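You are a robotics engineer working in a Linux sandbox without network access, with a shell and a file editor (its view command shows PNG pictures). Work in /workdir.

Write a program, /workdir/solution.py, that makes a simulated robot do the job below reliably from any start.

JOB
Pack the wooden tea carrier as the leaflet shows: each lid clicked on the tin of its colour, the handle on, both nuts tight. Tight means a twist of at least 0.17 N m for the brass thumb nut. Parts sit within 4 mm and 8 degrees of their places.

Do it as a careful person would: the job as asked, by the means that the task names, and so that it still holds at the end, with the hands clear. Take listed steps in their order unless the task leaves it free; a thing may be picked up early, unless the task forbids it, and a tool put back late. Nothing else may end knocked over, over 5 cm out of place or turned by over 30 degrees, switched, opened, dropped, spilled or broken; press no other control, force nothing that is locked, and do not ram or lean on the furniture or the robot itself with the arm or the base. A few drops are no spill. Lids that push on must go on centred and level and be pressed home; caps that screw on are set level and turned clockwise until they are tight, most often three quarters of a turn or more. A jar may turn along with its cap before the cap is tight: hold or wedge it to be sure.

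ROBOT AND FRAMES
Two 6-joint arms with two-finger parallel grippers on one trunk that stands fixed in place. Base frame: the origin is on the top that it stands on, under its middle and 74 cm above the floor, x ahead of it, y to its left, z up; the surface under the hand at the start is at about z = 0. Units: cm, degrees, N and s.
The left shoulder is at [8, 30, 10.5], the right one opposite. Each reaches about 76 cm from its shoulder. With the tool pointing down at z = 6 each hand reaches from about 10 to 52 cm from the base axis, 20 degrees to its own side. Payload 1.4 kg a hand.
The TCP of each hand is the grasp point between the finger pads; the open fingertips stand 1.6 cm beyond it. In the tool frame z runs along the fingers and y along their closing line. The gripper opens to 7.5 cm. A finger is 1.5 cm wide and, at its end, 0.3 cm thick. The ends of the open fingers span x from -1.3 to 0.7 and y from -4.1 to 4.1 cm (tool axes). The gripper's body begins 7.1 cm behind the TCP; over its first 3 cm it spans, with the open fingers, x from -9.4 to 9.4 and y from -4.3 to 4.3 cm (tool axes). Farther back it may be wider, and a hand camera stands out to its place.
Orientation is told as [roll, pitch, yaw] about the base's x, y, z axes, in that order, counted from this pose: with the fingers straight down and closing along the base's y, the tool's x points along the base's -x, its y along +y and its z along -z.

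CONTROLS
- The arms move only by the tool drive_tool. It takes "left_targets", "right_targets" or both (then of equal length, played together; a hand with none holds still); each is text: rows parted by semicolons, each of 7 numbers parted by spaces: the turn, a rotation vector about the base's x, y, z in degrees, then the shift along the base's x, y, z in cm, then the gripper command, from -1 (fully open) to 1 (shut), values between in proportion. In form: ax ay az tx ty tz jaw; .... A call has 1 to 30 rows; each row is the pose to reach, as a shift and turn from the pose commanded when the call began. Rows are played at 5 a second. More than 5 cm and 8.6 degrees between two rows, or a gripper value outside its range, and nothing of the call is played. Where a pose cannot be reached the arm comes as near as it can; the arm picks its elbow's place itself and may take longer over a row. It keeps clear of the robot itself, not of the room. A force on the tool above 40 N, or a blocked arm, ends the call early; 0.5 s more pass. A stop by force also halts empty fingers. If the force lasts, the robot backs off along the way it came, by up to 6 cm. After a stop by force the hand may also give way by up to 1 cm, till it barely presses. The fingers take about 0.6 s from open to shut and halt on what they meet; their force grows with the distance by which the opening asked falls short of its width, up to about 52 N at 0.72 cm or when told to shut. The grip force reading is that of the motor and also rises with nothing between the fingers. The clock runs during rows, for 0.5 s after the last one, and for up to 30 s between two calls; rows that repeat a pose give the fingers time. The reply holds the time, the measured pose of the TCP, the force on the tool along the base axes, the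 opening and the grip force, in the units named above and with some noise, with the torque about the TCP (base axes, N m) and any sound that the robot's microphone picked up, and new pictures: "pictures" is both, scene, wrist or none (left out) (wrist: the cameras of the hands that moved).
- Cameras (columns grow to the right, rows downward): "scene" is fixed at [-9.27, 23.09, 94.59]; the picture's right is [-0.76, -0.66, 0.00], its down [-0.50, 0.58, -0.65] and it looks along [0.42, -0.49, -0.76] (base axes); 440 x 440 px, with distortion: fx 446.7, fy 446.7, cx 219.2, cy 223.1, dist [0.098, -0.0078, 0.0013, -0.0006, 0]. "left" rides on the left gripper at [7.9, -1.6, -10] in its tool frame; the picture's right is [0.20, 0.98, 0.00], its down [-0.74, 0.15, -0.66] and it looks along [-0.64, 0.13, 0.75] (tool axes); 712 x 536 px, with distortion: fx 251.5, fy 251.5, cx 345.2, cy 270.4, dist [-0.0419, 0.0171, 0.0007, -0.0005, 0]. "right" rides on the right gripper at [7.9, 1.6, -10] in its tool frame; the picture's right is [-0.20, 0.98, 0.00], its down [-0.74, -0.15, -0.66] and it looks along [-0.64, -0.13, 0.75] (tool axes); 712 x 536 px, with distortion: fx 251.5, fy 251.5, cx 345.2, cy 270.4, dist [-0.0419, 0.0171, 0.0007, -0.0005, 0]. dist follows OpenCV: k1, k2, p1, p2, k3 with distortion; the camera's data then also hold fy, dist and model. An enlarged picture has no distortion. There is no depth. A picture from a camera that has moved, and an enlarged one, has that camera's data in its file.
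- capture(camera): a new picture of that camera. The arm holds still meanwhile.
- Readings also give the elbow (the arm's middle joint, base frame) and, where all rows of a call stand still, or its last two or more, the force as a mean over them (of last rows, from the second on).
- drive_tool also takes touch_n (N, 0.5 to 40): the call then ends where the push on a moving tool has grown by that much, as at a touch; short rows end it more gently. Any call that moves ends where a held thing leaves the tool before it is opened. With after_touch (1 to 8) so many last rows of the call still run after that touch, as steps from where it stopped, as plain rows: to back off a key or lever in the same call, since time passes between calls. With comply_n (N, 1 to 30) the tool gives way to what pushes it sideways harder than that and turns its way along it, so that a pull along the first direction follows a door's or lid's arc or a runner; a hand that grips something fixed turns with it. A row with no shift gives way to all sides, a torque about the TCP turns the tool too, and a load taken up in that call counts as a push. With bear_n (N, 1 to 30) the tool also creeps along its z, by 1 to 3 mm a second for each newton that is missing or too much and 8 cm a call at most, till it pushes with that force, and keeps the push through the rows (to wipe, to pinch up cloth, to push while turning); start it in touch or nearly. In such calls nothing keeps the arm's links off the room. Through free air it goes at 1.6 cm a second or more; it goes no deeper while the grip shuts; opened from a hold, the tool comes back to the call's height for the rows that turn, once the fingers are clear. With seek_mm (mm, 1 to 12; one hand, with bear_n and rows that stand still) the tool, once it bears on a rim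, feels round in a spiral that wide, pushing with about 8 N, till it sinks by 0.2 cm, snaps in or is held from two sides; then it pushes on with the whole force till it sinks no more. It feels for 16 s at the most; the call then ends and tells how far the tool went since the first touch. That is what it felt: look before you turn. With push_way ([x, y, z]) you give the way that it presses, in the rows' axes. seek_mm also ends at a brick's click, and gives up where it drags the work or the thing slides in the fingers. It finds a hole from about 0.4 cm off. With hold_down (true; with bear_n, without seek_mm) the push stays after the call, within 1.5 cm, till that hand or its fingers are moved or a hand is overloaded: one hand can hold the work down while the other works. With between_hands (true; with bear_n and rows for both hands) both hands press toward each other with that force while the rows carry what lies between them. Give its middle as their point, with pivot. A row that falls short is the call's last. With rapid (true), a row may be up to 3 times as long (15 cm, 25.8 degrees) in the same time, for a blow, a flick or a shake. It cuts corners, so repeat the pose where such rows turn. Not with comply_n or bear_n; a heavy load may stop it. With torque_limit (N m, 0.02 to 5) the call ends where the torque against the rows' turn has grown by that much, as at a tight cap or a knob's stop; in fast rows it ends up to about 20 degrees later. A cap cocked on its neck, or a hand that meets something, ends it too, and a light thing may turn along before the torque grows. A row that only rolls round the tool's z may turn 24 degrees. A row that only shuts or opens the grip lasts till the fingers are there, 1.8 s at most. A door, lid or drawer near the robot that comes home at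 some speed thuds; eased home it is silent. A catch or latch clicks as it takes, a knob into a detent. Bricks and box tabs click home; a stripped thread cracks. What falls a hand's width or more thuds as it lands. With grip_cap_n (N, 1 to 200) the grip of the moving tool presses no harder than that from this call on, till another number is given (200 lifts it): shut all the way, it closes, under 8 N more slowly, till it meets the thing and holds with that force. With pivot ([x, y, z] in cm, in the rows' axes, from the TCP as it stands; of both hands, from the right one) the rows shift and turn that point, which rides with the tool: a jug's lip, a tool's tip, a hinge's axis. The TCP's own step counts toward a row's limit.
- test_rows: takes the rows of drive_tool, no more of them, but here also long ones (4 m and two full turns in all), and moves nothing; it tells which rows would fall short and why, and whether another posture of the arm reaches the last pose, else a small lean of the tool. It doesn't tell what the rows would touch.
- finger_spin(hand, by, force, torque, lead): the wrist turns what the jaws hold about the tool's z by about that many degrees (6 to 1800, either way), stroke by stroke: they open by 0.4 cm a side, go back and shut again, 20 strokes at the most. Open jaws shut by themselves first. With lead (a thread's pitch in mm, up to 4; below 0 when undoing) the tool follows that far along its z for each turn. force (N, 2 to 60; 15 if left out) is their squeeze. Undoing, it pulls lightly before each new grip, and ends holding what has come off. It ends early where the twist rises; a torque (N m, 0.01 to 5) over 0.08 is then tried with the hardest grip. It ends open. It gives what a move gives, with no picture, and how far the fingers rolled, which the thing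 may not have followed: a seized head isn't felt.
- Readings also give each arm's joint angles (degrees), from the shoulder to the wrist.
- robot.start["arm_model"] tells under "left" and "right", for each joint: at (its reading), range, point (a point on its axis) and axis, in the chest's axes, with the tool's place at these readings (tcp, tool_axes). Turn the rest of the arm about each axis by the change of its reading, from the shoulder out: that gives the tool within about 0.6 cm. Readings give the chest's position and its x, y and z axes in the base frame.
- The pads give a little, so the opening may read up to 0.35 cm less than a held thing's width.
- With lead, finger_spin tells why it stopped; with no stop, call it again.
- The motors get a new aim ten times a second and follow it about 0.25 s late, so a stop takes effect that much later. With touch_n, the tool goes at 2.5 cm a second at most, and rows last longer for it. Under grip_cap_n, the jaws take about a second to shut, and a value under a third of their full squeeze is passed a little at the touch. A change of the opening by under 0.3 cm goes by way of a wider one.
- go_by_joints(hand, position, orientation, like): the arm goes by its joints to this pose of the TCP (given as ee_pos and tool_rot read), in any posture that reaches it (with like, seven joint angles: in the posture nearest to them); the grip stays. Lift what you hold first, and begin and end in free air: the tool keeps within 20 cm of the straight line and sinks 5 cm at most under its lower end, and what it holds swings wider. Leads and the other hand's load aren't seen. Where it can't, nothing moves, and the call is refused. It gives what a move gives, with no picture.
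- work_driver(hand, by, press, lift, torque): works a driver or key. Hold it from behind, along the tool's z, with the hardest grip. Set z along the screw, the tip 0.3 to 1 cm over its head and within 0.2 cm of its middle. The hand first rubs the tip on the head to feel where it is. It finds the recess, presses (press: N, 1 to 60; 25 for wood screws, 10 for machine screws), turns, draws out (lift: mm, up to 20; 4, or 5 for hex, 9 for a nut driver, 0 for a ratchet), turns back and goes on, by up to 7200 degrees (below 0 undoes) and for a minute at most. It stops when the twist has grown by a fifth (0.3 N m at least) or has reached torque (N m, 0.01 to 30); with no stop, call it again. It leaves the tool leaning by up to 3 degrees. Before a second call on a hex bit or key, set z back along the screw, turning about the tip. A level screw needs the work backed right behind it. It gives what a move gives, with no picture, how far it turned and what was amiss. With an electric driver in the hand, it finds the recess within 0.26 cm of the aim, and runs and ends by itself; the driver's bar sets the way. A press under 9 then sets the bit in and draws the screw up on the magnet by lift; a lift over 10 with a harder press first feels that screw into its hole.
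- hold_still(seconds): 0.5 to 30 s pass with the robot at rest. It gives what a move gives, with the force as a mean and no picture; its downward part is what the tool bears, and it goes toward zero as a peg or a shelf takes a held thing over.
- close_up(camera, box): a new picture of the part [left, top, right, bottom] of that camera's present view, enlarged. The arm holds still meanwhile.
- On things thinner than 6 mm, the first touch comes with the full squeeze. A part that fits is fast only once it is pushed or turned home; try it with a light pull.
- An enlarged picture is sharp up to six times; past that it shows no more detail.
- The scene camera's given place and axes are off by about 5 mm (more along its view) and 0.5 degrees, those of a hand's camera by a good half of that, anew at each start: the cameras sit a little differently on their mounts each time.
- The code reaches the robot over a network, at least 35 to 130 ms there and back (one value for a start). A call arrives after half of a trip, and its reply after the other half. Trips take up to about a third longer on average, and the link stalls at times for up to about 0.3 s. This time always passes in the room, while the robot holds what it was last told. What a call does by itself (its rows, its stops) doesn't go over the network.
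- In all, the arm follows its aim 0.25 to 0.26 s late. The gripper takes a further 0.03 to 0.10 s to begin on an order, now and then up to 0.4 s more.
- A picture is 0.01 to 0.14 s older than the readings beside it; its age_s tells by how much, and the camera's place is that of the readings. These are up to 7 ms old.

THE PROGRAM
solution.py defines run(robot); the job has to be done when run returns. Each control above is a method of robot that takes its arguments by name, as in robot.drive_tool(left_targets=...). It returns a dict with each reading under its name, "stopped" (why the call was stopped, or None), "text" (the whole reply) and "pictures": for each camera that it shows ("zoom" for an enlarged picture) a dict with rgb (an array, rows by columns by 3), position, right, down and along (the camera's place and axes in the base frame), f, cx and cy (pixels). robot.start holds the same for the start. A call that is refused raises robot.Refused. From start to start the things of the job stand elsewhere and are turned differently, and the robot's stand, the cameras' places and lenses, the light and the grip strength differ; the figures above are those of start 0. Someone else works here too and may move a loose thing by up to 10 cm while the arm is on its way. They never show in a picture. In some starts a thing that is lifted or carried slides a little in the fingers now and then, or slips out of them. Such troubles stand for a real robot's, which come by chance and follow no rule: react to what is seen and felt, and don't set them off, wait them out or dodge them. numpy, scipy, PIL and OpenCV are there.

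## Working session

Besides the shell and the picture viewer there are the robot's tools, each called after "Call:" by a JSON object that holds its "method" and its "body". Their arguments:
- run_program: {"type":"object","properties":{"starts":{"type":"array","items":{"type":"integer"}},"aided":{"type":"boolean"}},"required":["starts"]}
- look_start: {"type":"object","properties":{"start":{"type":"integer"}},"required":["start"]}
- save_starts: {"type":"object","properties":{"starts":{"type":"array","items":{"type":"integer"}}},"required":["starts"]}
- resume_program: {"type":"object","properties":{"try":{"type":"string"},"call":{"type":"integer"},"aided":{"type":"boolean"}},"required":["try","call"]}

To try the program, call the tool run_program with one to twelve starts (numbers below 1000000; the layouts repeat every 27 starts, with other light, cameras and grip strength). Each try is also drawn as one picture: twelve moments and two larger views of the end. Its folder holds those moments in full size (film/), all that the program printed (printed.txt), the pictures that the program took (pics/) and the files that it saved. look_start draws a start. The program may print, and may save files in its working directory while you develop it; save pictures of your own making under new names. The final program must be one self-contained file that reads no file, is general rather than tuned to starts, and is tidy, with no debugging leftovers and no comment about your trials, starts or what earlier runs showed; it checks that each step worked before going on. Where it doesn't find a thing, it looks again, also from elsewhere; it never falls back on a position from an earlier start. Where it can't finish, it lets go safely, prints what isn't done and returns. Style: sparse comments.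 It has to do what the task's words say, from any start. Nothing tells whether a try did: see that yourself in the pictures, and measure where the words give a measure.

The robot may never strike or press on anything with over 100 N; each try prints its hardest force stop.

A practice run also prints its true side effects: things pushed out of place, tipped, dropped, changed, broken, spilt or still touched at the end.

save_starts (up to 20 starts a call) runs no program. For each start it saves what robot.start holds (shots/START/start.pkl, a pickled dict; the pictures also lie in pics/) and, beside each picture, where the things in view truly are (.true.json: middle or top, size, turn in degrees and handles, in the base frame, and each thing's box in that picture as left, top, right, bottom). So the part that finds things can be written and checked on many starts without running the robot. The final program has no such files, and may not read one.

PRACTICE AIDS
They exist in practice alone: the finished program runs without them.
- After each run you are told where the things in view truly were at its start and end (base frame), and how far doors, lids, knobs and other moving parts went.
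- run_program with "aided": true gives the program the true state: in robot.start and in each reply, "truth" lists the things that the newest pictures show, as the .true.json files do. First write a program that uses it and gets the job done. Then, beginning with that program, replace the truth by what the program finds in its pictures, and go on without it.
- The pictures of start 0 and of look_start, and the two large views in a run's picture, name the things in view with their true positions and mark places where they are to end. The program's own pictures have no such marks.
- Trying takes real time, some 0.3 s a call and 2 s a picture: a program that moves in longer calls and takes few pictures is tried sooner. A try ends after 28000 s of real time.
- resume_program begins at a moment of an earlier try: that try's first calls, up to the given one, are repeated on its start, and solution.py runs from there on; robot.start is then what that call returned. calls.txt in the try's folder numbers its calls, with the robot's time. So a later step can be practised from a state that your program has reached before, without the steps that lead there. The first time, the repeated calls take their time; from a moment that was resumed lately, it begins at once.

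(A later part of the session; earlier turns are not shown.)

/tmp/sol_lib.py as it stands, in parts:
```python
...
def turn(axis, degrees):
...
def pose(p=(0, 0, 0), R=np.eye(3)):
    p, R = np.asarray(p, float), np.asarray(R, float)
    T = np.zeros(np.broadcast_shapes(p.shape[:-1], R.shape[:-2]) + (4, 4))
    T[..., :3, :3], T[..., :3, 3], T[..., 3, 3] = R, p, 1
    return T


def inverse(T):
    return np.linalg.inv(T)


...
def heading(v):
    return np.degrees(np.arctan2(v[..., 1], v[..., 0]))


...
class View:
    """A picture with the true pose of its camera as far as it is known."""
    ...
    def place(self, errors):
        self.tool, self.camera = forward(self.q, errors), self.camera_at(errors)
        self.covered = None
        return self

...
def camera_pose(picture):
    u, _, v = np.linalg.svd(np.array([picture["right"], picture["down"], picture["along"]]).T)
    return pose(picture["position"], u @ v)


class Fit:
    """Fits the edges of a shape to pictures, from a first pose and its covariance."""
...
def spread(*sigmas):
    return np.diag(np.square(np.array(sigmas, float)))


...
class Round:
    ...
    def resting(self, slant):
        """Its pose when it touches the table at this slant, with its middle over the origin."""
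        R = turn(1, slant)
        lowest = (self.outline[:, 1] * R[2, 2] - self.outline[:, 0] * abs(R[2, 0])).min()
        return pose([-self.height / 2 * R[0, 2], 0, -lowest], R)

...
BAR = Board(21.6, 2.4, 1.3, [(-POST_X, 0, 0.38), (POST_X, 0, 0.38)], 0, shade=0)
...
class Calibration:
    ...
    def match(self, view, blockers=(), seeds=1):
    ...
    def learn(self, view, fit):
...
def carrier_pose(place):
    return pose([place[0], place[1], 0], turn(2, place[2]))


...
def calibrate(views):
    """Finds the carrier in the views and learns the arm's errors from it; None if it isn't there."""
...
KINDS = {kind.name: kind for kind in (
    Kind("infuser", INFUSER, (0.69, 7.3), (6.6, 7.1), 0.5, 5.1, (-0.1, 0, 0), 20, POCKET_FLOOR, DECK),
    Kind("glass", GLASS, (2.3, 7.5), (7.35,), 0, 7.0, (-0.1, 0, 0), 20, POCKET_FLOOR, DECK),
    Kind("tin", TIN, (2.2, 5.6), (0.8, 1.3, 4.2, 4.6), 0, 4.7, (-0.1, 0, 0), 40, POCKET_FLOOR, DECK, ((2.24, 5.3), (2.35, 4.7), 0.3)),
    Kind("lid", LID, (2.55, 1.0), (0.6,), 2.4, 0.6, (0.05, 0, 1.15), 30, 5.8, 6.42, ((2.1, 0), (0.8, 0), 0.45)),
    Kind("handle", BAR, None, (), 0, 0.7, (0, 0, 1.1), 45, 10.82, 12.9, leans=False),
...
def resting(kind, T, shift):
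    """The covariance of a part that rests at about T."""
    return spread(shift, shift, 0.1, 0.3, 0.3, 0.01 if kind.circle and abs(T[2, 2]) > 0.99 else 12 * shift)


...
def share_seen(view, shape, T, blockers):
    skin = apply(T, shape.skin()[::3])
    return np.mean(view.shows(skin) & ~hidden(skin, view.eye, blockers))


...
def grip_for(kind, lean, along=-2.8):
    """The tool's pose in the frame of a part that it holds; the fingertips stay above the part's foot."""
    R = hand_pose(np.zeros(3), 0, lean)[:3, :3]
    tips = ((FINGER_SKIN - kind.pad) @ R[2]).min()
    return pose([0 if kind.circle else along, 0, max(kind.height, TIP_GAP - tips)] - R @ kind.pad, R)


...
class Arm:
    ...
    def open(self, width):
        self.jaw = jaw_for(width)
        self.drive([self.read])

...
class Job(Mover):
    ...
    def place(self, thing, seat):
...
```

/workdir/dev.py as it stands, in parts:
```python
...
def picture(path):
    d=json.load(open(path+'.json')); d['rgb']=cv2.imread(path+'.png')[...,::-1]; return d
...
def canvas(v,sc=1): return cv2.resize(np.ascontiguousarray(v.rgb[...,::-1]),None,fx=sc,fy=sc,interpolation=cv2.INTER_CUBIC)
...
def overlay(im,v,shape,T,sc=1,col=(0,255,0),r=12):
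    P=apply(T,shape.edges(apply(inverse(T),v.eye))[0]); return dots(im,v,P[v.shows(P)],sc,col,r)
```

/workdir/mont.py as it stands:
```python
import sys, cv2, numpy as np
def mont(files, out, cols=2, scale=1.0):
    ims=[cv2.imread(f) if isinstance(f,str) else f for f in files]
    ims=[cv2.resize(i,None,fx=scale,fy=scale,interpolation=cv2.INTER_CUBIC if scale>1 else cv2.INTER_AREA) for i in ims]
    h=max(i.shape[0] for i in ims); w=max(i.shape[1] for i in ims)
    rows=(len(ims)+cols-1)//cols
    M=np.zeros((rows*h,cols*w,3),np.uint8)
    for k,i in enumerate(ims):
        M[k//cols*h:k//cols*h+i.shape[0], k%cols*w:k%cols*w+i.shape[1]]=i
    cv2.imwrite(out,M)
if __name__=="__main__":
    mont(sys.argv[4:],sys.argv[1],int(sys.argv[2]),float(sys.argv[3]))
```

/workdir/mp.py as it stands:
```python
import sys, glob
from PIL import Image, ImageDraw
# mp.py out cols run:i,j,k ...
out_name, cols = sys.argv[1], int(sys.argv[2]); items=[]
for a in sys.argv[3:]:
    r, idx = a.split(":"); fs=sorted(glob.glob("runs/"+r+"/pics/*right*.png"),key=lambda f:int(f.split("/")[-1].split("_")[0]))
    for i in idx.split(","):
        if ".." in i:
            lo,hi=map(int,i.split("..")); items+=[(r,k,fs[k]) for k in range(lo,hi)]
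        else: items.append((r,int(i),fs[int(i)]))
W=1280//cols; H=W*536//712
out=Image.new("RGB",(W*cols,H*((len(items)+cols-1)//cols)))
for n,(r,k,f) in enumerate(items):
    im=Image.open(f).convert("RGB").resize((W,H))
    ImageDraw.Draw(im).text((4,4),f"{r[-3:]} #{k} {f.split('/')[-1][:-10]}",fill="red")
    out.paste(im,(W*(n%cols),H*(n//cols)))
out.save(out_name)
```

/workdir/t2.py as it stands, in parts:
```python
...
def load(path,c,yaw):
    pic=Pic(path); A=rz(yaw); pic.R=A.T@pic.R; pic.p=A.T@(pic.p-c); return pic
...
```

View /workdir/v/a.png

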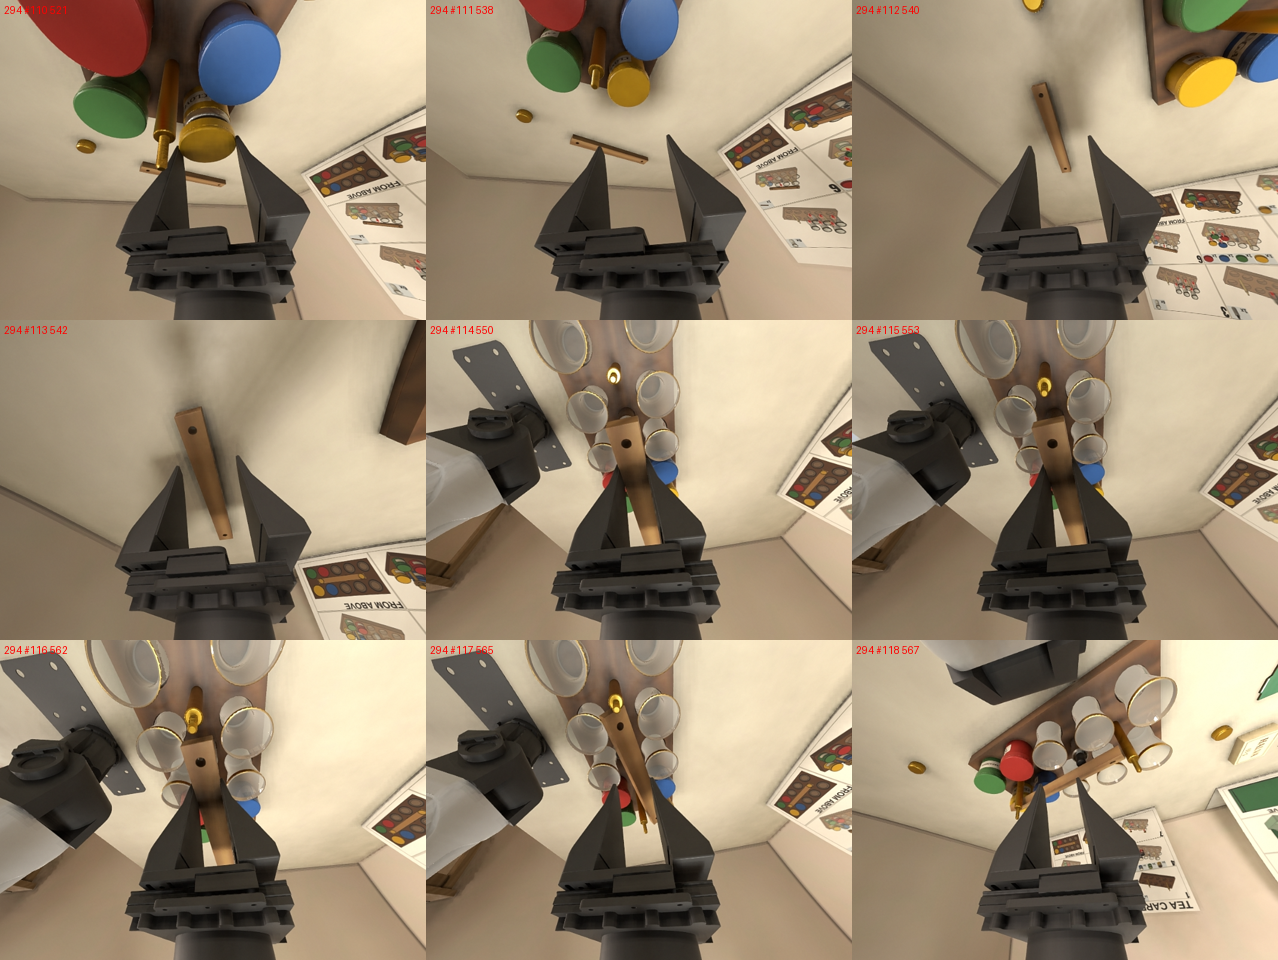

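Call:
{"method": "save_starts", "body": {"starts": [294]}}

```text
shots/294: start.pkl, pics/000_scene.true.json, pics/000_right.true.json, pics/000_left.true.json
```

```bash
cd /workdir; cat src/d_cal.py; sed -n 1,80p src/f_plan.py; ls runs/040_start294/pics | sort -n | grep png | head -30 | tr '\n' ' '
```

```text
# ---------------------------------------------------------------- calibration

TABLE = (np.array([-14.0, -94.0]), np.array([74.0, 22.0]))


class Calibration:
    """Kalman filter over the arm's errors and the carrier's place, fed with views of the carrier."""

    def __init__(self, place=(0.0, 0.0, 0.0)):
        self.state = np.r_[NO_ERRORS, place]
        self.cov = spread(*ERROR_SPREAD, 2, 2, 6)

    @property
    def errors(self):
        return self.state[:-3]

    @property
    def carrier(self):
        return carrier_pose(self.state[-3:])

    def moved(self, place):
        """A copy for a carrier that now stands at about this place."""
        other = Calibration(place)
        other.state[:-3], other.cov = self.errors, self.cov.copy()
        other.loosen(0.7, 2.5)
        return other

    def loosen(self, shift, spin):
        self.cov[-3:, -3:] += spread(shift, shift, spin)

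    def sensitivity(self, view, state):
        """How the carrier would appear in the view for this state, and how that changes with state and joint play."""
        def appears(s, play=0.0):
            return view.camera @ inverse(view.camera_at(s[:-3], play)) @ carrier_pose(s[-3:])

        T = appears(state)
        J = np.array([difference(appears(state + d), T) for d in 0.01 * np.eye(len(state))]).T * 100
        K = np.array([difference(appears(state, d), T) for d in np.diag(JOINT_PLAY)]).T
        return T, J, K @ K.T + spread(.02, .02, .02, .03, .03, .03)

    def match(self, view, blockers=(), seeds=1):
        view.place(self.errors)
        T, J, noise = self.sensitivity(view, self.state)
        cov = J @ self.cov @ J.T + noise
        reach = np.clip(3 * np.sqrt(np.trace(cov[:3, :3])), 0.5, 1.5)
        starts = [np.zeros(6)] + list(np.random.default_rng(0).multivariate_normal(np.zeros(6), cov, seeds - 1))
        return max((Fit([view], Frame(), T, 4 * cov, reach, blockers, nudged(T, s)) for s in starts),
                   key=lambda fit: fit.support)

    def learn(self, view, fit):
        state = self.state
        for _ in range(3):
            T, J, noise = self.sensitivity(view, state)
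            noise = noise + fit.cov
            gain = self.cov @ J.T @ np.linalg.inv(J @ self.cov @ J.T + noise)
            state = self.state + gain @ (difference(fit.pose, T) + J @ (state - self.state))
        keep = np.eye(len(state)) - gain @ J
        self.state, self.cov = state, keep @ self.cov @ keep.T + gain @ noise @ gain.T


def carrier_pose(place):
    return pose([place[0], place[1], 0], turn(2, place[2]))


def posts(carrier):
    return [(POST, carrier @ pose([x, 0, 0])) for x in (-POST_X, POST_X)]


class Frame:
    """The carrier's tray and posts as one shape to fit."""

    def edges(self, eye):
        tray = CARRIER.edges(eye)
        seen = ~hidden(tray[0], eye, posts(pose()))
        sets = [[column[seen] for column in tray]]
        for _, T in posts(pose()):
            P, *rest = POST.edges(eye - T[:3, 3])
            sets.append([P + T[:3, 3], *rest])
        return tuple(np.concatenate(column) for column in zip(*sets))


def guess_board(views, board, is_wood, others=()):
    """The place (x, y, yaw up to a half turn) where a wooden rectangle fits the views best."""
    grid = Grid(*TABLE, 0.5)
    total, seen = 0, 0
    for view in views:
        image, valid = view.plane(grid, board.height)
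        wood = is_wood(*np.moveaxis((image + 3) / view.table_colour(), -1, 0))
        total, seen = total + valid * np.where(wood, 1.0, -1.0), seen + valid
    evidence = total / np.maximum(seen, 1)
    for shape, T in others:
        evidence[shape.distance(apply(inverse(T), grid.points + Z)) < 0.5] = -1
    offsets, best = grid.offsets(norm(board.half) + 2), (-np.inf,)
    for yaw in range(0, 180, 3):
        gap = (abs(offsets @ turn(2, yaw)[:2, :2]) - board.half).max(-1)
        score = convolve(evidence, np.where(gap < 0, 1.0, -0.5 * (gap < 2)))
        best = max(best, (score.max(), *grid.points.reshape(-1, 3)[score.argmax(), :2], yaw))
    return np.array(best[1:], float)


def dark_wood(r, g, b):
    return (g < 0.55) & (r > 1.02 * g) & (r < 2.2 * g) & (b > 0.55 * g)


def light_wood(r, g, b):
    return (r > 1.12 * g) & (r < 1.6 * g) & (b > 0.55 * g) & (b < 0.92 * g)


def calibrate(views):
    """Finds the carrier in the views and learns the arm's errors from it; None if it isn't there."""
    place = guess_board(views, CARRIER, dark_wood)
    outline = apply(carrier_pose(place), [(x, y, DECK) for x, y, _ in CARRIER.pockets])
    views = sorted(views, key=lambda v: -v.shows(outline).sum() + norm(v.eye - outline.mean(0)) / 20)
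    tries = []
    for first in views[:3]:
        for flip in (0, 180):
            cal = Calibration(place + [0, 0, flip])
            fit = cal.match(first, seeds=6)
            tries.append((fit.support, fit.count, cal, first, fit))
        support, count, cal, view, fit = max(tries, key=lambda t: t[0])
        if support > 0.8 and count > 150:
            break
    if support < 0.65:
        return None
    cal.learn(view.place(cal.errors), fit)
    for _ in range(2):
        for other in [v for v in views if v is not view]:
            fit = cal.match(other, seeds=2)
            if fit.support > 0.65 and fit.count > 80:
                cal.learn(other, fit)
                views.remove(other)
    return cal


# ---------------------------------------------------------------- planning

HOVER, CRUISE_FLOOR, TIP_GAP, MOST_EASE = 16.5, 9.3, 0.22, 4.0
RISES = ((0, 0), (-0.4, 3), (0.4, 3), (-0.9, 3), (0.9, 3), (-1.0, 7), (1.0, 7), (-1.6, 2.5))  # outward slope, from what height
FIXTURES = [(Round([(5.6, 0, 0), (5.6, 7, 0), (4.5, 7.1, 0), (4.5, 95, 0)], shoulder=7), pose()),
            (Wall((0, 22, 0), -Y), pose())]


def gaps_to(P, obstacles, far=3.0):
    """The least distance of each row of points from the obstacles, up to far."""
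    P = np.float32(P)
    best = np.full(len(P), far)
    low, high = P.min(1), P.max(1)
    for shape, T in obstacles:
        if np.isfinite(shape.reach):
            middle = apply(T, shape.height / 2 * Z)
            span = norm(T[:3, :2]) * shape.radius + abs(T[:3, 2]) * shape.height / 2 + far
            rows = ((low < middle + span) & (high > middle - span)).all(1)
            if rows.any():
                Q = P[rows][:, (P[rows, :, 2] < middle[2] + span[2]).any(0)]
                local = (Q - np.float32(T[:3, 3])) @ np.float32(T[:3, :3])
                best[rows] = np.minimum(best[rows], shape.distance(local).min(1))
        else:
            best = np.minimum(best, shape.distance(P[:, ::2]).min(1))
    return best


def own_gap(tool, skin):
    """About how far the hand is from where the controller stops it, short of the arm's base and its plate."""
    x, y, z = np.moveaxis(np.float32(apply(tool, skin) - ARM_AXIS), -1, 0)
    dome = np.sqrt(x * x + y * y + np.maximum(z, 0) ** 2) - np.where(skin[:, 0] > 1, 6.0, 6.9)
    plate = corner_gap(corner_gap(abs(x) - 3.2, abs(y) - 9.2), z + 6.5) - 2
    return np.minimum(dome, plate).min(1)


def table_gap(tool, skin, flare=0.05):
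    """How high the hand is above the table, less a margin that grows away from the fingertips."""
    return (apply(tool, skin)[..., 2] - flare * np.maximum(norm(skin) - 4, 0)).min(-1)


class Planner:
    """Plans for one state of the hand: its opening, the skin of what it holds and what is in its way."""

    def __init__(self, scene, arm, without, width, load=np.zeros((0, 3))):
        self.errors, self.obstacles, self.clutter = scene.cal.errors, scene.obstacles(without), scene.clutter
        self.arm, self.width, self.skin, self.load = arm, width, hand_skin(width), load
        self.graze = 0.0  # slack for a load that starts out against a neighbour
        self.between = []  # what the open fingers have to pass on both sides

    def solve(self, T):
        q = joints_for(T, self.errors)
        return q, (joint_room(q) > JOINT_MARGIN) & (norm((forward(q, self.errors) - T)[..., :3, 3]) < 0.03)

    def clearance(self, q, slack=0.0):
        """The least gap of arm, hand and load in each posture; the load's counts as wider by slack."""
        tool = forward(q, self.errors)
        gaps = [gaps_to(apply(tool, self.skin), self.obstacles), own_gap(tool, self.skin[::2]) + 0.3,
                apply(tool, BODY_SKIN[-80:])[..., 2].min(1),
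                gaps_to(link_points(q, tool), self.obstacles, LINK_RADIUS + 3) - LINK_RADIUS]
        if len(self.load) and np.isfinite(slack).all():
            gaps.append(gaps_to(apply(tool, self.load), self.obstacles) + slack)
        return np.min(gaps, 0)

    def leaned(self, T, pivot):
        """The joints for these poses, each leaned outward about its pivot as little as the wrist needs."""
        lean = np.arange(0, 46, 1.0)
        hub = T[:, :3, 3] - T[:, :3, :3] @ TOOL - ARM_AXIS
        facing = turn(2, heading(hub))[:, None]
        R = facing @ turn(1, -lean) @ np.swapaxes(facing, -1, -2)
        arm = (R @ (T[:, :3, 3] - pivot)[:, None, :, None])[..., 0]
        q, ok = self.solve(pose(pivot[:, None] + arm, R @ T[:, None, :3, :3]))
        first = ok.argmax(1)
        return q[np.arange(len(T)), first], ok.any(1), lean[first]

    def rise(self, T, depth=0.0):
        """A path from T, depth deep in a seat, up to the cruising height, as straight as may be, and its cost."""
        height = max(HOVER - T[2, 3], 0.01)
        lift = np.linspace(0, height, int(height / 0.8) + 2)
000_left.png 000_right.png 000_scene.png 004_right.png 006_right.png 008_right.png 011_right.png 013_right.png 015_right.png 018_right.png 020_right.png 022_right.png 025_right.png 027_right.png 030_right.png 034_right.png 036_right.png 039_right.png 042_right.png 044_right.png 052_right.png 055_right.png 069_right.png 072_right.png 078_right.png 082_right.png 092_right.png 096_right.png 106_right.png 109_right.png 
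```

```bash
cd /workdir; cat > t60.py <<'EOF'
from dev import *
def views_of(run, start):
    S=pickle.load(open(f'shots/{start}/start.pkl','rb'))
    m=S['arm_model']['right']
    tool=pose(np.array(m['tcp'])+S['chest position'],np.array(m['tool_axes']).T)
    mount=inverse(tool)@camera_pose(S['pictures']['right'])
    fs=sorted(glob.glob(run+'/pics/*_right.json'),key=lambda f:int(os.path.basename(f).split('_')[0]))
    return mount,[f[:-5] for f in fs]
if __name__=="__main__":
    mount,fs=views_of('runs/040_start294',294)
    V=[View(picture(f),mount,7.5) for f in fs[1:10]]
    cal=calibrate(V)
    for f in fs[10:16]:
        v=View(picture(f),mount,7.5); fit=cal.match(v)
        if fit.support>0.55 and fit.count>50: cal.learn(v,fit)
    print(cal.state)
    pickle.dump((mount,fs,cal),open('/tmp/c294.pkl','wb'))
EOF
python3 t60.py; python3 mp.py v/a.png 3 040_start294:15..24
```

```text
[ -0.      0.28    0.163  -1.005  -0.096   2.974   0.054  -0.027  -0.066   0.154  -0.177   0.037  -0.179  -0.646  -0.401  -0.036  -0.023  -0.031   0.017   0.005  -0.001
  -0.146  23.117 -34.752 270.095]
```

View /workdir/v/a.png

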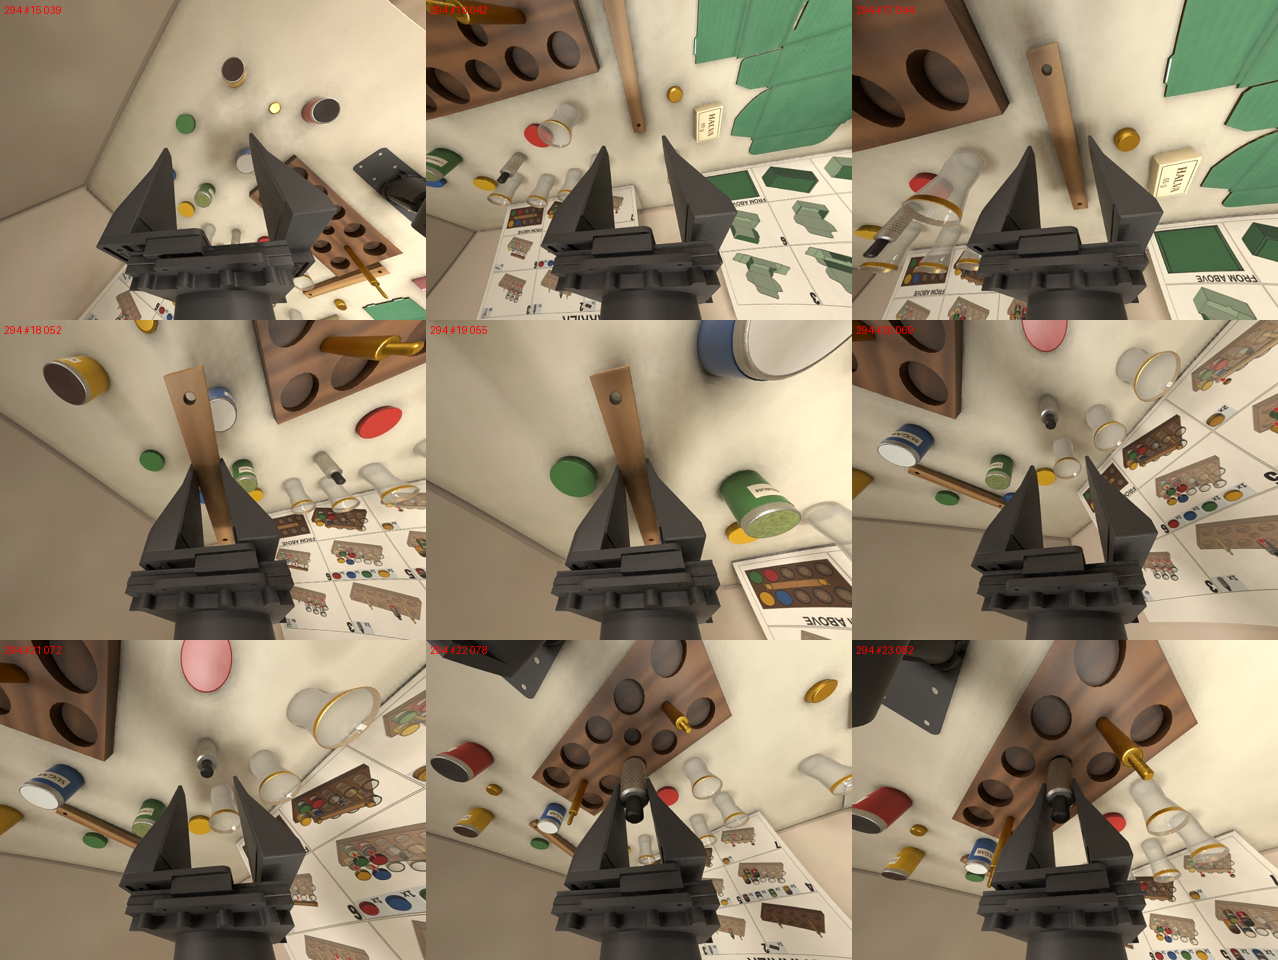

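```bash
cd /workdir; cat > t61.py <<'EOF'
from dev import *
mount,fs,cal=pickle.load(open('/tmp/c294.pkl','rb'))
def V(i,w=7.5): return View(picture(fs[i]),mount,w).place(cal.errors)
K=KINDS['handle']
v=V(19,2.3); g=inverse(grip_for(K,0))
T=v.tool@g
f=Fit([v],BAR,T,spread(.5,.5,.3,2,2,2),0.5); print('19',f.support,f.pose[:3,3],heading(f.pose[:3,0]))
T0=carrier_pose([*f.pose[:2,3],heading(f.pose[:3,0])])
for i in [20,21,*range(24,114)]:
    v=V(i,5)
    if share_seen(v,BAR,T0,[])<0.7: continue
    r=[]
    for s in np.arange(-5,5.1,1.0):
        S=T0@pose([s,0,0]); f=Fit([v],BAR,S,resting(K,S,0.5),0.7); r.append((f.support,f.count,f))
    s,c,f=max(r,key=lambda x:x[0])
    if s>0.7: print(i,round(s,2),c,(inverse(T0)@f.pose)[:3,3],round(heading(f.pose[:3,0])-heading(T0[:3,0]),1),np.array([x[0] for x in r]).round(2))
EOF
python3 t61.py
```

```text
19 0.5606060606060606 [ 31.374 -69.001   1.94 ] -17.554830083995007
71 0.79 93 [ 2.357 -0.048  0.024] 1.0 [0.56 0.57 0.59 0.5  0.53 0.52 0.74 0.79 0.76 0.57 0.56]
105 0.91 153 [-0.968 -0.262 -0.083] 4.0 [0.48 0.48 0.52 0.6  0.91 0.74 0.66 0.63 0.6  0.58 0.54]
106 0.97 217 [-1.013 -0.268 -0.054] 3.8 [0.53 0.56 0.59 0.66 0.97 0.75 0.71 0.59 0.58 0.55 0.51]
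107 1.0 156 [-1.026 -0.447 -0.046] 3.2 [0.67 0.69 0.73 0.72 1.   0.73 0.7  0.64 0.62 0.59 0.49]
111 0.98 201 [-1.095 -0.327 -0.031] 3.4 [0.51 0.54 0.61 0.63 0.98 0.62 0.55 0.51 0.47 0.52 0.5 ]
```

```bash
cd /workdir; cat > t61.py <<'EOF'
from dev import *
mount,fs,cal=pickle.load(open('/tmp/c294.pkl','rb'))
def V(i,w=7.5): return View(picture(fs[i]),mount,w).place(cal.errors)
K=KINDS['handle']
for i in (18,19,114,115,116):
    v=V(i,2.3); g=inverse(grip_for(K,0,0)); r=[]
    for s in np.arange(-8,8.1,1.0):
        T=v.tool@g@pose([s,0,0]); f=Fit([v],BAR,T,spread(.3,.3,.3,2,2,2),0.5); r.append((f.support,f.count,f))
    s,c,f=max(r,key=lambda x:x[0]); print(i,round(s,2),c,f.pose[:3,3],round(heading(f.pose[:3,0]),1),(inverse(v.tool)@f.pose)[:3,3],np.array([x[0] for x in r]).round(2))
    if i==19: T0=carrier_pose([*f.pose[:2,3],heading(f.pose[:3,0])])
for i in [20,21,*range(24,114)]:
    v=V(i,5)
    if share_seen(v,BAR,T0,[])<0.7: continue
    r=[]
    for s in np.arange(-8,8.1,1.0):
        S=T0@pose([s,0,0]); f=Fit([v],BAR,S,resting(K,S,0.5),0.7); r.append((f.support,f.count,f))
    s,c,f=max(r,key=lambda x:x[0])
    if s>0.7 or i>110: print(i,round(s,2),c,(inverse(T0)@f.pose)[:3,3],round(heading(f.pose[:3,0])-heading(T0[:3,0]),1),np.array([x[0] for x in r]).round(2))
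EOF
python3 t61.py; grep -n "def grip_for" -A12 src/*.py
```

```text
18 0.88 51 [ 27.069 -60.275  15.171] -16.3 [-3.21   0.067  1.658] [0.39 0.35 0.38 0.42 0.45 0.51 0.58 0.69 0.55 0.48 0.57 0.88 0.6  0.57 0.5  0.5  0.47]
19 0.86 51 [ 31.803 -69.092   2.064] -17.9 [-3.218  0.062  1.674] [0.37 0.36 0.37 0.42 0.44 0.49 0.53 0.57 0.51 0.48 0.55 0.86 0.63 0.57 0.5  0.49 0.46]
114 0.56 32 [ 23.341 -39.26   14.61 ] -89.3 [-7.128  0.002  1.914] [0.14 0.21 0.22 0.24 0.29 0.32 0.45 0.45 0.43 0.38 0.44 0.5  0.54 0.55 0.53 0.56 0.49]
115 0.57 34 [ 23.254 -34.087  14.391] -88.9 [-2.826  0.031  1.724] [0.33 0.24 0.25 0.25 0.31 0.48 0.51 0.47 0.49 0.44 0.45 0.57 0.54 0.52 0.52 0.55 0.48]
116 0.52 29 [ 23.122 -38.251  11.329] -89.4 [-6.955 -0.113  1.831] [0.36 0.35 0.29 0.35 0.19 0.31 0.34 0.47 0.37 0.36 0.38 0.49 0.48 0.5  0.48 0.52 0.5 ]
71 0.77 91 [ 1.975 -0.075 -0.001] 1.3 [0.51 0.53 0.55 0.56 0.58 0.53 0.35 0.53 0.56 0.56 0.77 0.75 0.57 0.56 0.42 0.41 0.37]
74 0.73 49 [ 6.976 -0.436  0.037] -3.3 [0.23 0.24 0.22 0.27 0.31 0.33 0.34 0.4  0.58 0.56 0.42 0.35 0.46 0.59 0.68 0.73 0.69]
105 0.93 155 [-1.425 -0.299 -0.078] 4.3 [0.42 0.44 0.47 0.46 0.55 0.57 0.93 0.93 0.75 0.64 0.62 0.59 0.56 0.52 0.49 0.46 0.39]
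106 0.98 218 [-1.436 -0.323 -0.057] 4.1 [0.43 0.47 0.5  0.54 0.59 0.64 0.94 0.98 0.74 0.7  0.6  0.55 0.52 0.49 0.46 0.41 0.39]
107 1.0 156 [-1.469 -0.488 -0.036] 3.5 [0.61 0.64 0.66 0.68 0.7  0.73 1.   1.   0.73 0.68 0.63 0.6  0.52 0.5  0.44 0.41 0.37]
111 0.98 200 [-1.505 -0.388 -0.041] 3.7 [0.4  0.43 0.47 0.52 0.58 0.65 0.96 0.98 0.61 0.53 0.49 0.49 0.51 0.52 0.56 0.63 0.51]
112 0.55 66 [-1.447  0.368 -0.014] -0.8 [0.16 0.17 0.16 0.14 0.24 0.2  0.54 0.55 0.21 0.17 0.51 0.49 0.47 0.45 0.43 0.42 0.39]
113 0.55 35 [ 5.004 -0.052  0.001] 3.8 [0.12 0.2  0.18 0.24 0.15 0.29 0.28 0.31 0.36 0.31 0.32 0.34 0.35 0.55 0.53 0.51 0.48]
src/f_plan.py:148:def grip_for(kind, lean, along=-2.8):
src/f_plan.py-149-    """The tool's pose in the frame of a part that it holds; the fingertips stay above the part's foot."""
src/f_plan.py-150-    R = hand_pose(np.zeros(3), 0, lean)[:3, :3]
src/f_plan.py-151-    tips = ((FINGER_SKIN - kind.pad) @ R[2]).min()
src/f_plan.py-152-    return pose([0 if kind.circle else along, 0, max(kind.height, TIP_GAP - tips)] - R @ kind.pad, R)
src/f_plan.py-153-
src/f_plan.py-154-
src/f_plan.py-155-def righting_grips(kind, T):
src/f_plan.py-156-    """Like grip_for, for a fallen part at T: from above, with the hand leaning along it one way or the other."""
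src/f_plan.py-157-    pad = np.clip(2.25 - kind.shape.radius, kind.pad[2], 1.1) * Z
src/f_plan.py-158-    hold = apply(T, (kind.height if tilt(T) < 135 else kind.shape.height - kind.height) * Z)
src/f_plan.py-159-    for yaw, lean in itertools.product((0, 180), range(-42, 49, 6)):
src/f_plan.py-160-        tool = hand_pose(hold, heading(T[:3, 2]) + yaw, lean) @ pose(-pad)
```

```bash
cd /workdir; cat > t62.py <<'EOF'
from dev import *
mount,fs,cal=pickle.load(open('/tmp/c294.pkl','rb'))
def V(i,w=7.5): return View(picture(fs[i]),mount,w).place(cal.errors)
K=KINDS['handle']
T0=carrier_pose([31.803,-69.092,-17.9])
ims=[]
for i in (107,111,112,113):
    v=V(i,5.2); r=[]
    for s in np.arange(-6,8.1,1.0):
      for y in (-1.2,0,1.2):
        for a in (-5,0,5):
          S=T0@pose([s,y,0],turn(2,a)); f=Fit([v],BAR,S,resting(K,S,0.5),0.7); r.append((f.support,f.count,f))
    s,c,f=max(r,key=lambda x:x[0])
    print(i,round(s,2),c,(inverse(T0)@f.pose)[:3,3],round(heading(f.pose[:3,0])-heading(T0[:3,0]),1), v.tool[:3,3])
    im=canvas(v); overlay(im,v,BAR,T0,col=(0,0,255),r=14); overlay(im,v,BAR,f.pose,r=14); ims.append(im[0:400,50:690])
cv2.imwrite('v/a.png',np.vstack([np.hstack(ims[:2]),np.hstack(ims[2:])]))
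EOF
python3 t62.py
```

```text
107 1.0 156 [-1.452 -0.529 -0.075] 3.5 [ 44.675 -56.502  16.792]
111 0.99 202 [-1.511 -0.421 -0.062] 3.8 [ 27.029 -47.06   16.506]
112 0.93 226 [-1.462 -0.387 -0.002] 3.9 [ 21.987 -62.774  16.422]
113 1.0 87 [-1.515 -0.482  0.024] 3.9 [ 24.219 -66.868   4.318]
```

View /workdir/v/a.png

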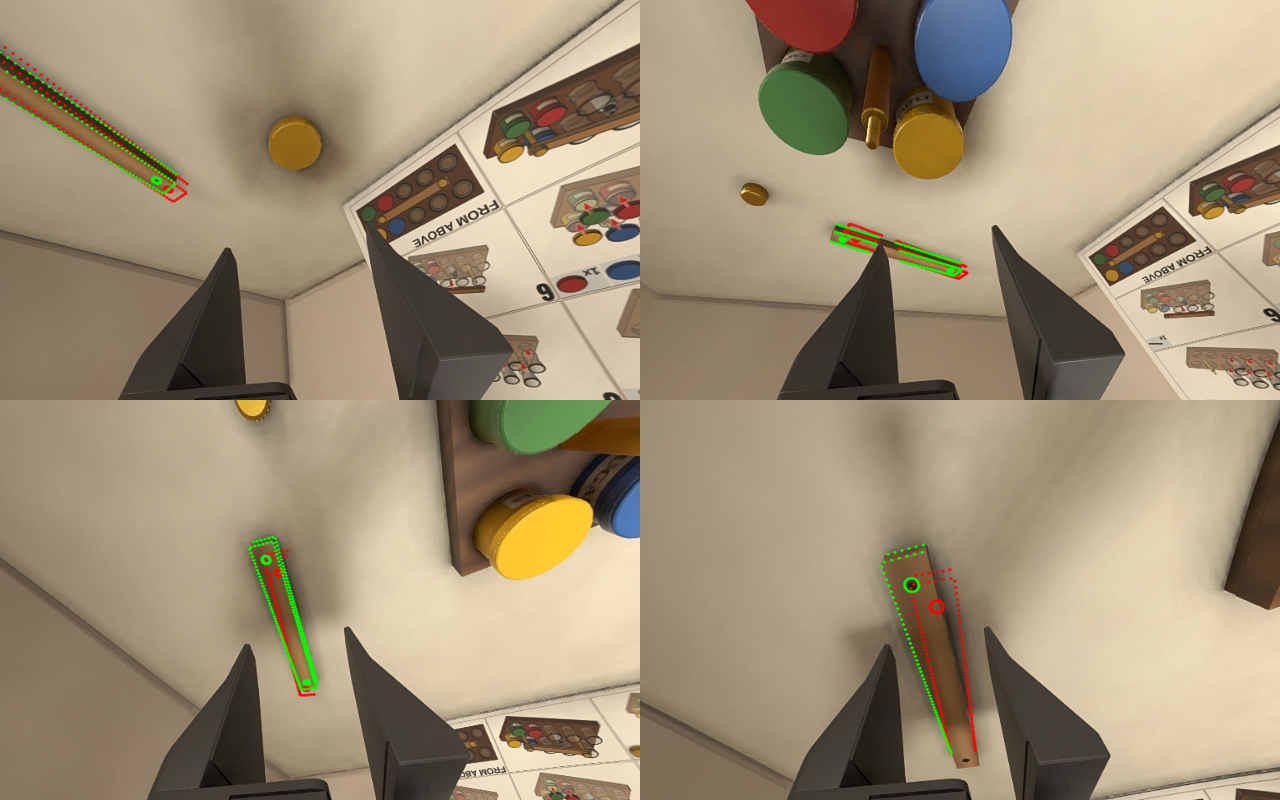

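```bash
cd /workdir; for f in $(ls runs/0[1-3]*/notes.txt | tail -45); do awk -v n=$f '/fetch handle|pick handle/{h=1} /fetch (nut|glass|infuser|tin|.*lid)|pick (nut|glass|infuser|.*tin|.*lid)/{h=0} h&&/locate/{a=a" L"$(NF>0?4:4)} h&&/ grip /{a=a" G"$3"/"$4} h&&/regrip/{a=a" R"$2} h&&/seated/{a=a" S"$3} END{if(a)print substr(n,6,14),a}' $f; done | cut -c1-220; head -c 600 $(ls runs/0[1-3]*/notes.txt | tail -1)
```

```text
023_start57/no  L1.0 L0.97 G0.99/88 G0.98/86 L1.0 L0.99 G0.93/51 G0.93/50 G0.93/40 S0.93
023_start60/no  L0.99 L1.0 L1.0 G0.86/57 G0.85/56 G0.75/38 R0.93 S0.84
023_start66/no  L0.9 L0.89 G0.78/47 G0.83/49
026_start2/not  L0.92 L0.97 G0.81/52 G0.88/58 L0.98 L0.98 L0.99 G0.85/56 G0.86/57 G0.88/45 S0.9
026_start21/no  L1.0 L0.98 G0.75/50 G0.77/51
027_start88/no  L1.0 L0.92 G0.96/53 G0.93/51 L0.98 L0.94 G1.0/49 G0.92/45 L0.95 L0.95 L0.93 G0.89/58 G0.83/55 G0.88/38 S0.87
027_start89/no  L0.94 L0.89 G0.93/54 G0.9/52 G0.85/39 S0.92
027_start90/no  L0.95 L0.96 L0.96 G0.87/61 G1.0/70 L0.97 L0.99 G0.97/57 G0.9/54 G0.89/40 S0.94
027_start91/no  L1.0 L1.0 L0.93 G0.89/48 G0.85/46 G0.85/39 S0.93
027_start92/no  L0.97 L0.98 G0.89/55 G0.93/57 G0.89/48 S0.91
027_start94/no  L1.0 L0.97 G0.9/85 G0.92/86 L0.95 L1.0 G0.91/59 G0.83/55 G0.84/41 S0.88
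028_start100/n  L0.95 L0.92 G0.85/54 G0.85/54
028_start101/n  L0.97 L1.0 G0.93/77 G0.94/74 L1.0 L0.98 G0.99/61 G0.93/58 G0.88/44 S0.87
028_start96/no  L0.97 L0.99 G0.96/58 G0.9/61 G0.84/32 S0.94
028_start97/no  L0.91 L0.92 G0.8/51 G0.84/54 G0.84/43 S0.88
028_start98/no  L0.95 L0.92 G0.84/57 G0.85/58 L0.91 L0.91 L0.91 G0.88/59 G0.82/55 G0.89/47 S0.91
028_start99/no  L0.98 L0.96 G0.9/65 G0.96/71 L1.0 L0.98 G0.86/54 G0.83/52 G0.85/41 S0.93
029_start102/n  L0.96 L0.96 G0.77/50 G0.83/55 L0.97 L0.94 G0.76/52 G0.81/55 G0.76/51 G0.92/48 S0.92
029_start103/n  L0.97 L0.96 G0.81/50 G0.87/54 L0.96 L0.95 G0.83/52 G0.81/51 G0.9/44 S0.89
029_start104/n  L0.95 L1.0 G0.93/56 G0.98/59 L1.0 L1.0 G0.8/52 G0.82/53 G0.86/43 S0.87
029_start105/n  L1.0 L1.0 G1.0/56 G0.98/53 L1.0 L0.96 G0.86/54 G0.83/52 G0.87/53 G0.9/43 S0.88
029_start106/n  L0.94 L1.0 G0.9/78 G0.91/79 L0.99 L0.95 G0.84/53 G0.83/52 G0.8/39 S0.91
029_start107/n  L0.95 L0.97 G0.83/51 G0.98/60 L0.97 L0.92 G0.85/53 G0.82/51 G0.86/42 S0.86
030_start100/n  L0.95 L0.92 G0.85/54 G0.83/53 L0.99 L0.96 G0.87/53 G0.92/60 G0.83/40 S0.88
030_start12/no  L0.99 L0.95 G0.96/53 G1.0/54 L1.0 L0.95 G1.0/52 G1.0/53 L0.97 L0.97 L0.96 G0.83/54 G0.78/51 G0.89/42 S0.86
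030_start33/no  L1.0 L0.94 G0.93/53 G0.95/53 G0.89/39 S0.89
030_start58/no  L1.0 L0.93 G0.95/55 G0.79/46 G0.98/44 S0.92
030_start66/no  L0.97 L0.88 G0.78/47 G0.83/50 L1.0 L1.0 L0.91 G1.0/56 G0.98/55 L0.93 L0.91 G0.98/54 G0.87/48 G0.98/40 S0.98
030_start96/no  L0.98 L0.99 G0.92/61 G0.85/55 G0.79/42 S0.86
031_start111/n  L1.0 L0.94 G0.99/90 G0.94/86 L1.0 L0.99 L0.96 G0.96/59 G0.89/55 G0.97/37 S0.94
031_start114/n  L1.0 L0.91 L0.91 G0.85/57 G0.87/58 G0.91/48 S0.83
031_start120/n  L0.99 L0.99 L1.0 G1.0/55 G0.98/54 L0.97 L0.97 L0.92 G0.88/50 G0.86/49 L0.97 L0.96 G0.84/56 G0.85/57 G0.87/45 S0.96
031_start121/n  L1.0 L0.83 L0.84 G0.84/77 G0.8/74 L0.99 L0.97 G0.98/59 G0.8/48 G0.87/54 G0.91/40 S0.89
031_start127/n  L0.98 L0.98 L0.92 L0.92 G0.83/53 G0.84/54 L0.96 L0.89 G0.84/54 G0.84/54 G0.81/44 S0.86
031_start133/n  L1.0 L0.98 G0.84/55 G0.86/57 L0.99 L0.99 L0.99 G0.91/60 G0.92/60 G0.78/51 G0.95/40 S0.85
035_start133/n  L0.97 L0.97 G0.85/56 G0.88/57
039_start287/n  L0.96 L0.98 G0.84/62 G0.84/63
   cross gap 3.0
   carrier #10 0.92 550 [ 0.32  0.06  0.08  0.24 -0.23  0.15] [0.04 0.07 0.1  0.21 0.22 0.19]
   cross gap 3.0
   carrier #11 0.96 344 [ 0.01 -0.01  0.    0.05  0.1  -0.06] [0.06 0.02 0.09 0.17 0.21 0.19]
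   cross gap 3.0
   carrier #12 1.0 176 [-0.05  0.04 -0.01 -0.01  0.07 -0.06] [0.05 0.08 0.12 0.31 0.31 0.26]
   cross gap 3.0
   carrier #13 0.98 525 [-0.12 -0.23  0.1  -0.34  0.2  -0.18] [0.04 0.03 0.06 0.15 0.16 0.15]
   cross gap 3.0
   carrier #14 0.97 106 [ 0.01 -0.12  0.05 -0.16  0.09  0.04] [0.04 0.06 0.09 0.28 0.3  0.21]
   cross gap 3.0
   carrier #15 0.67 70 [-0.01
```

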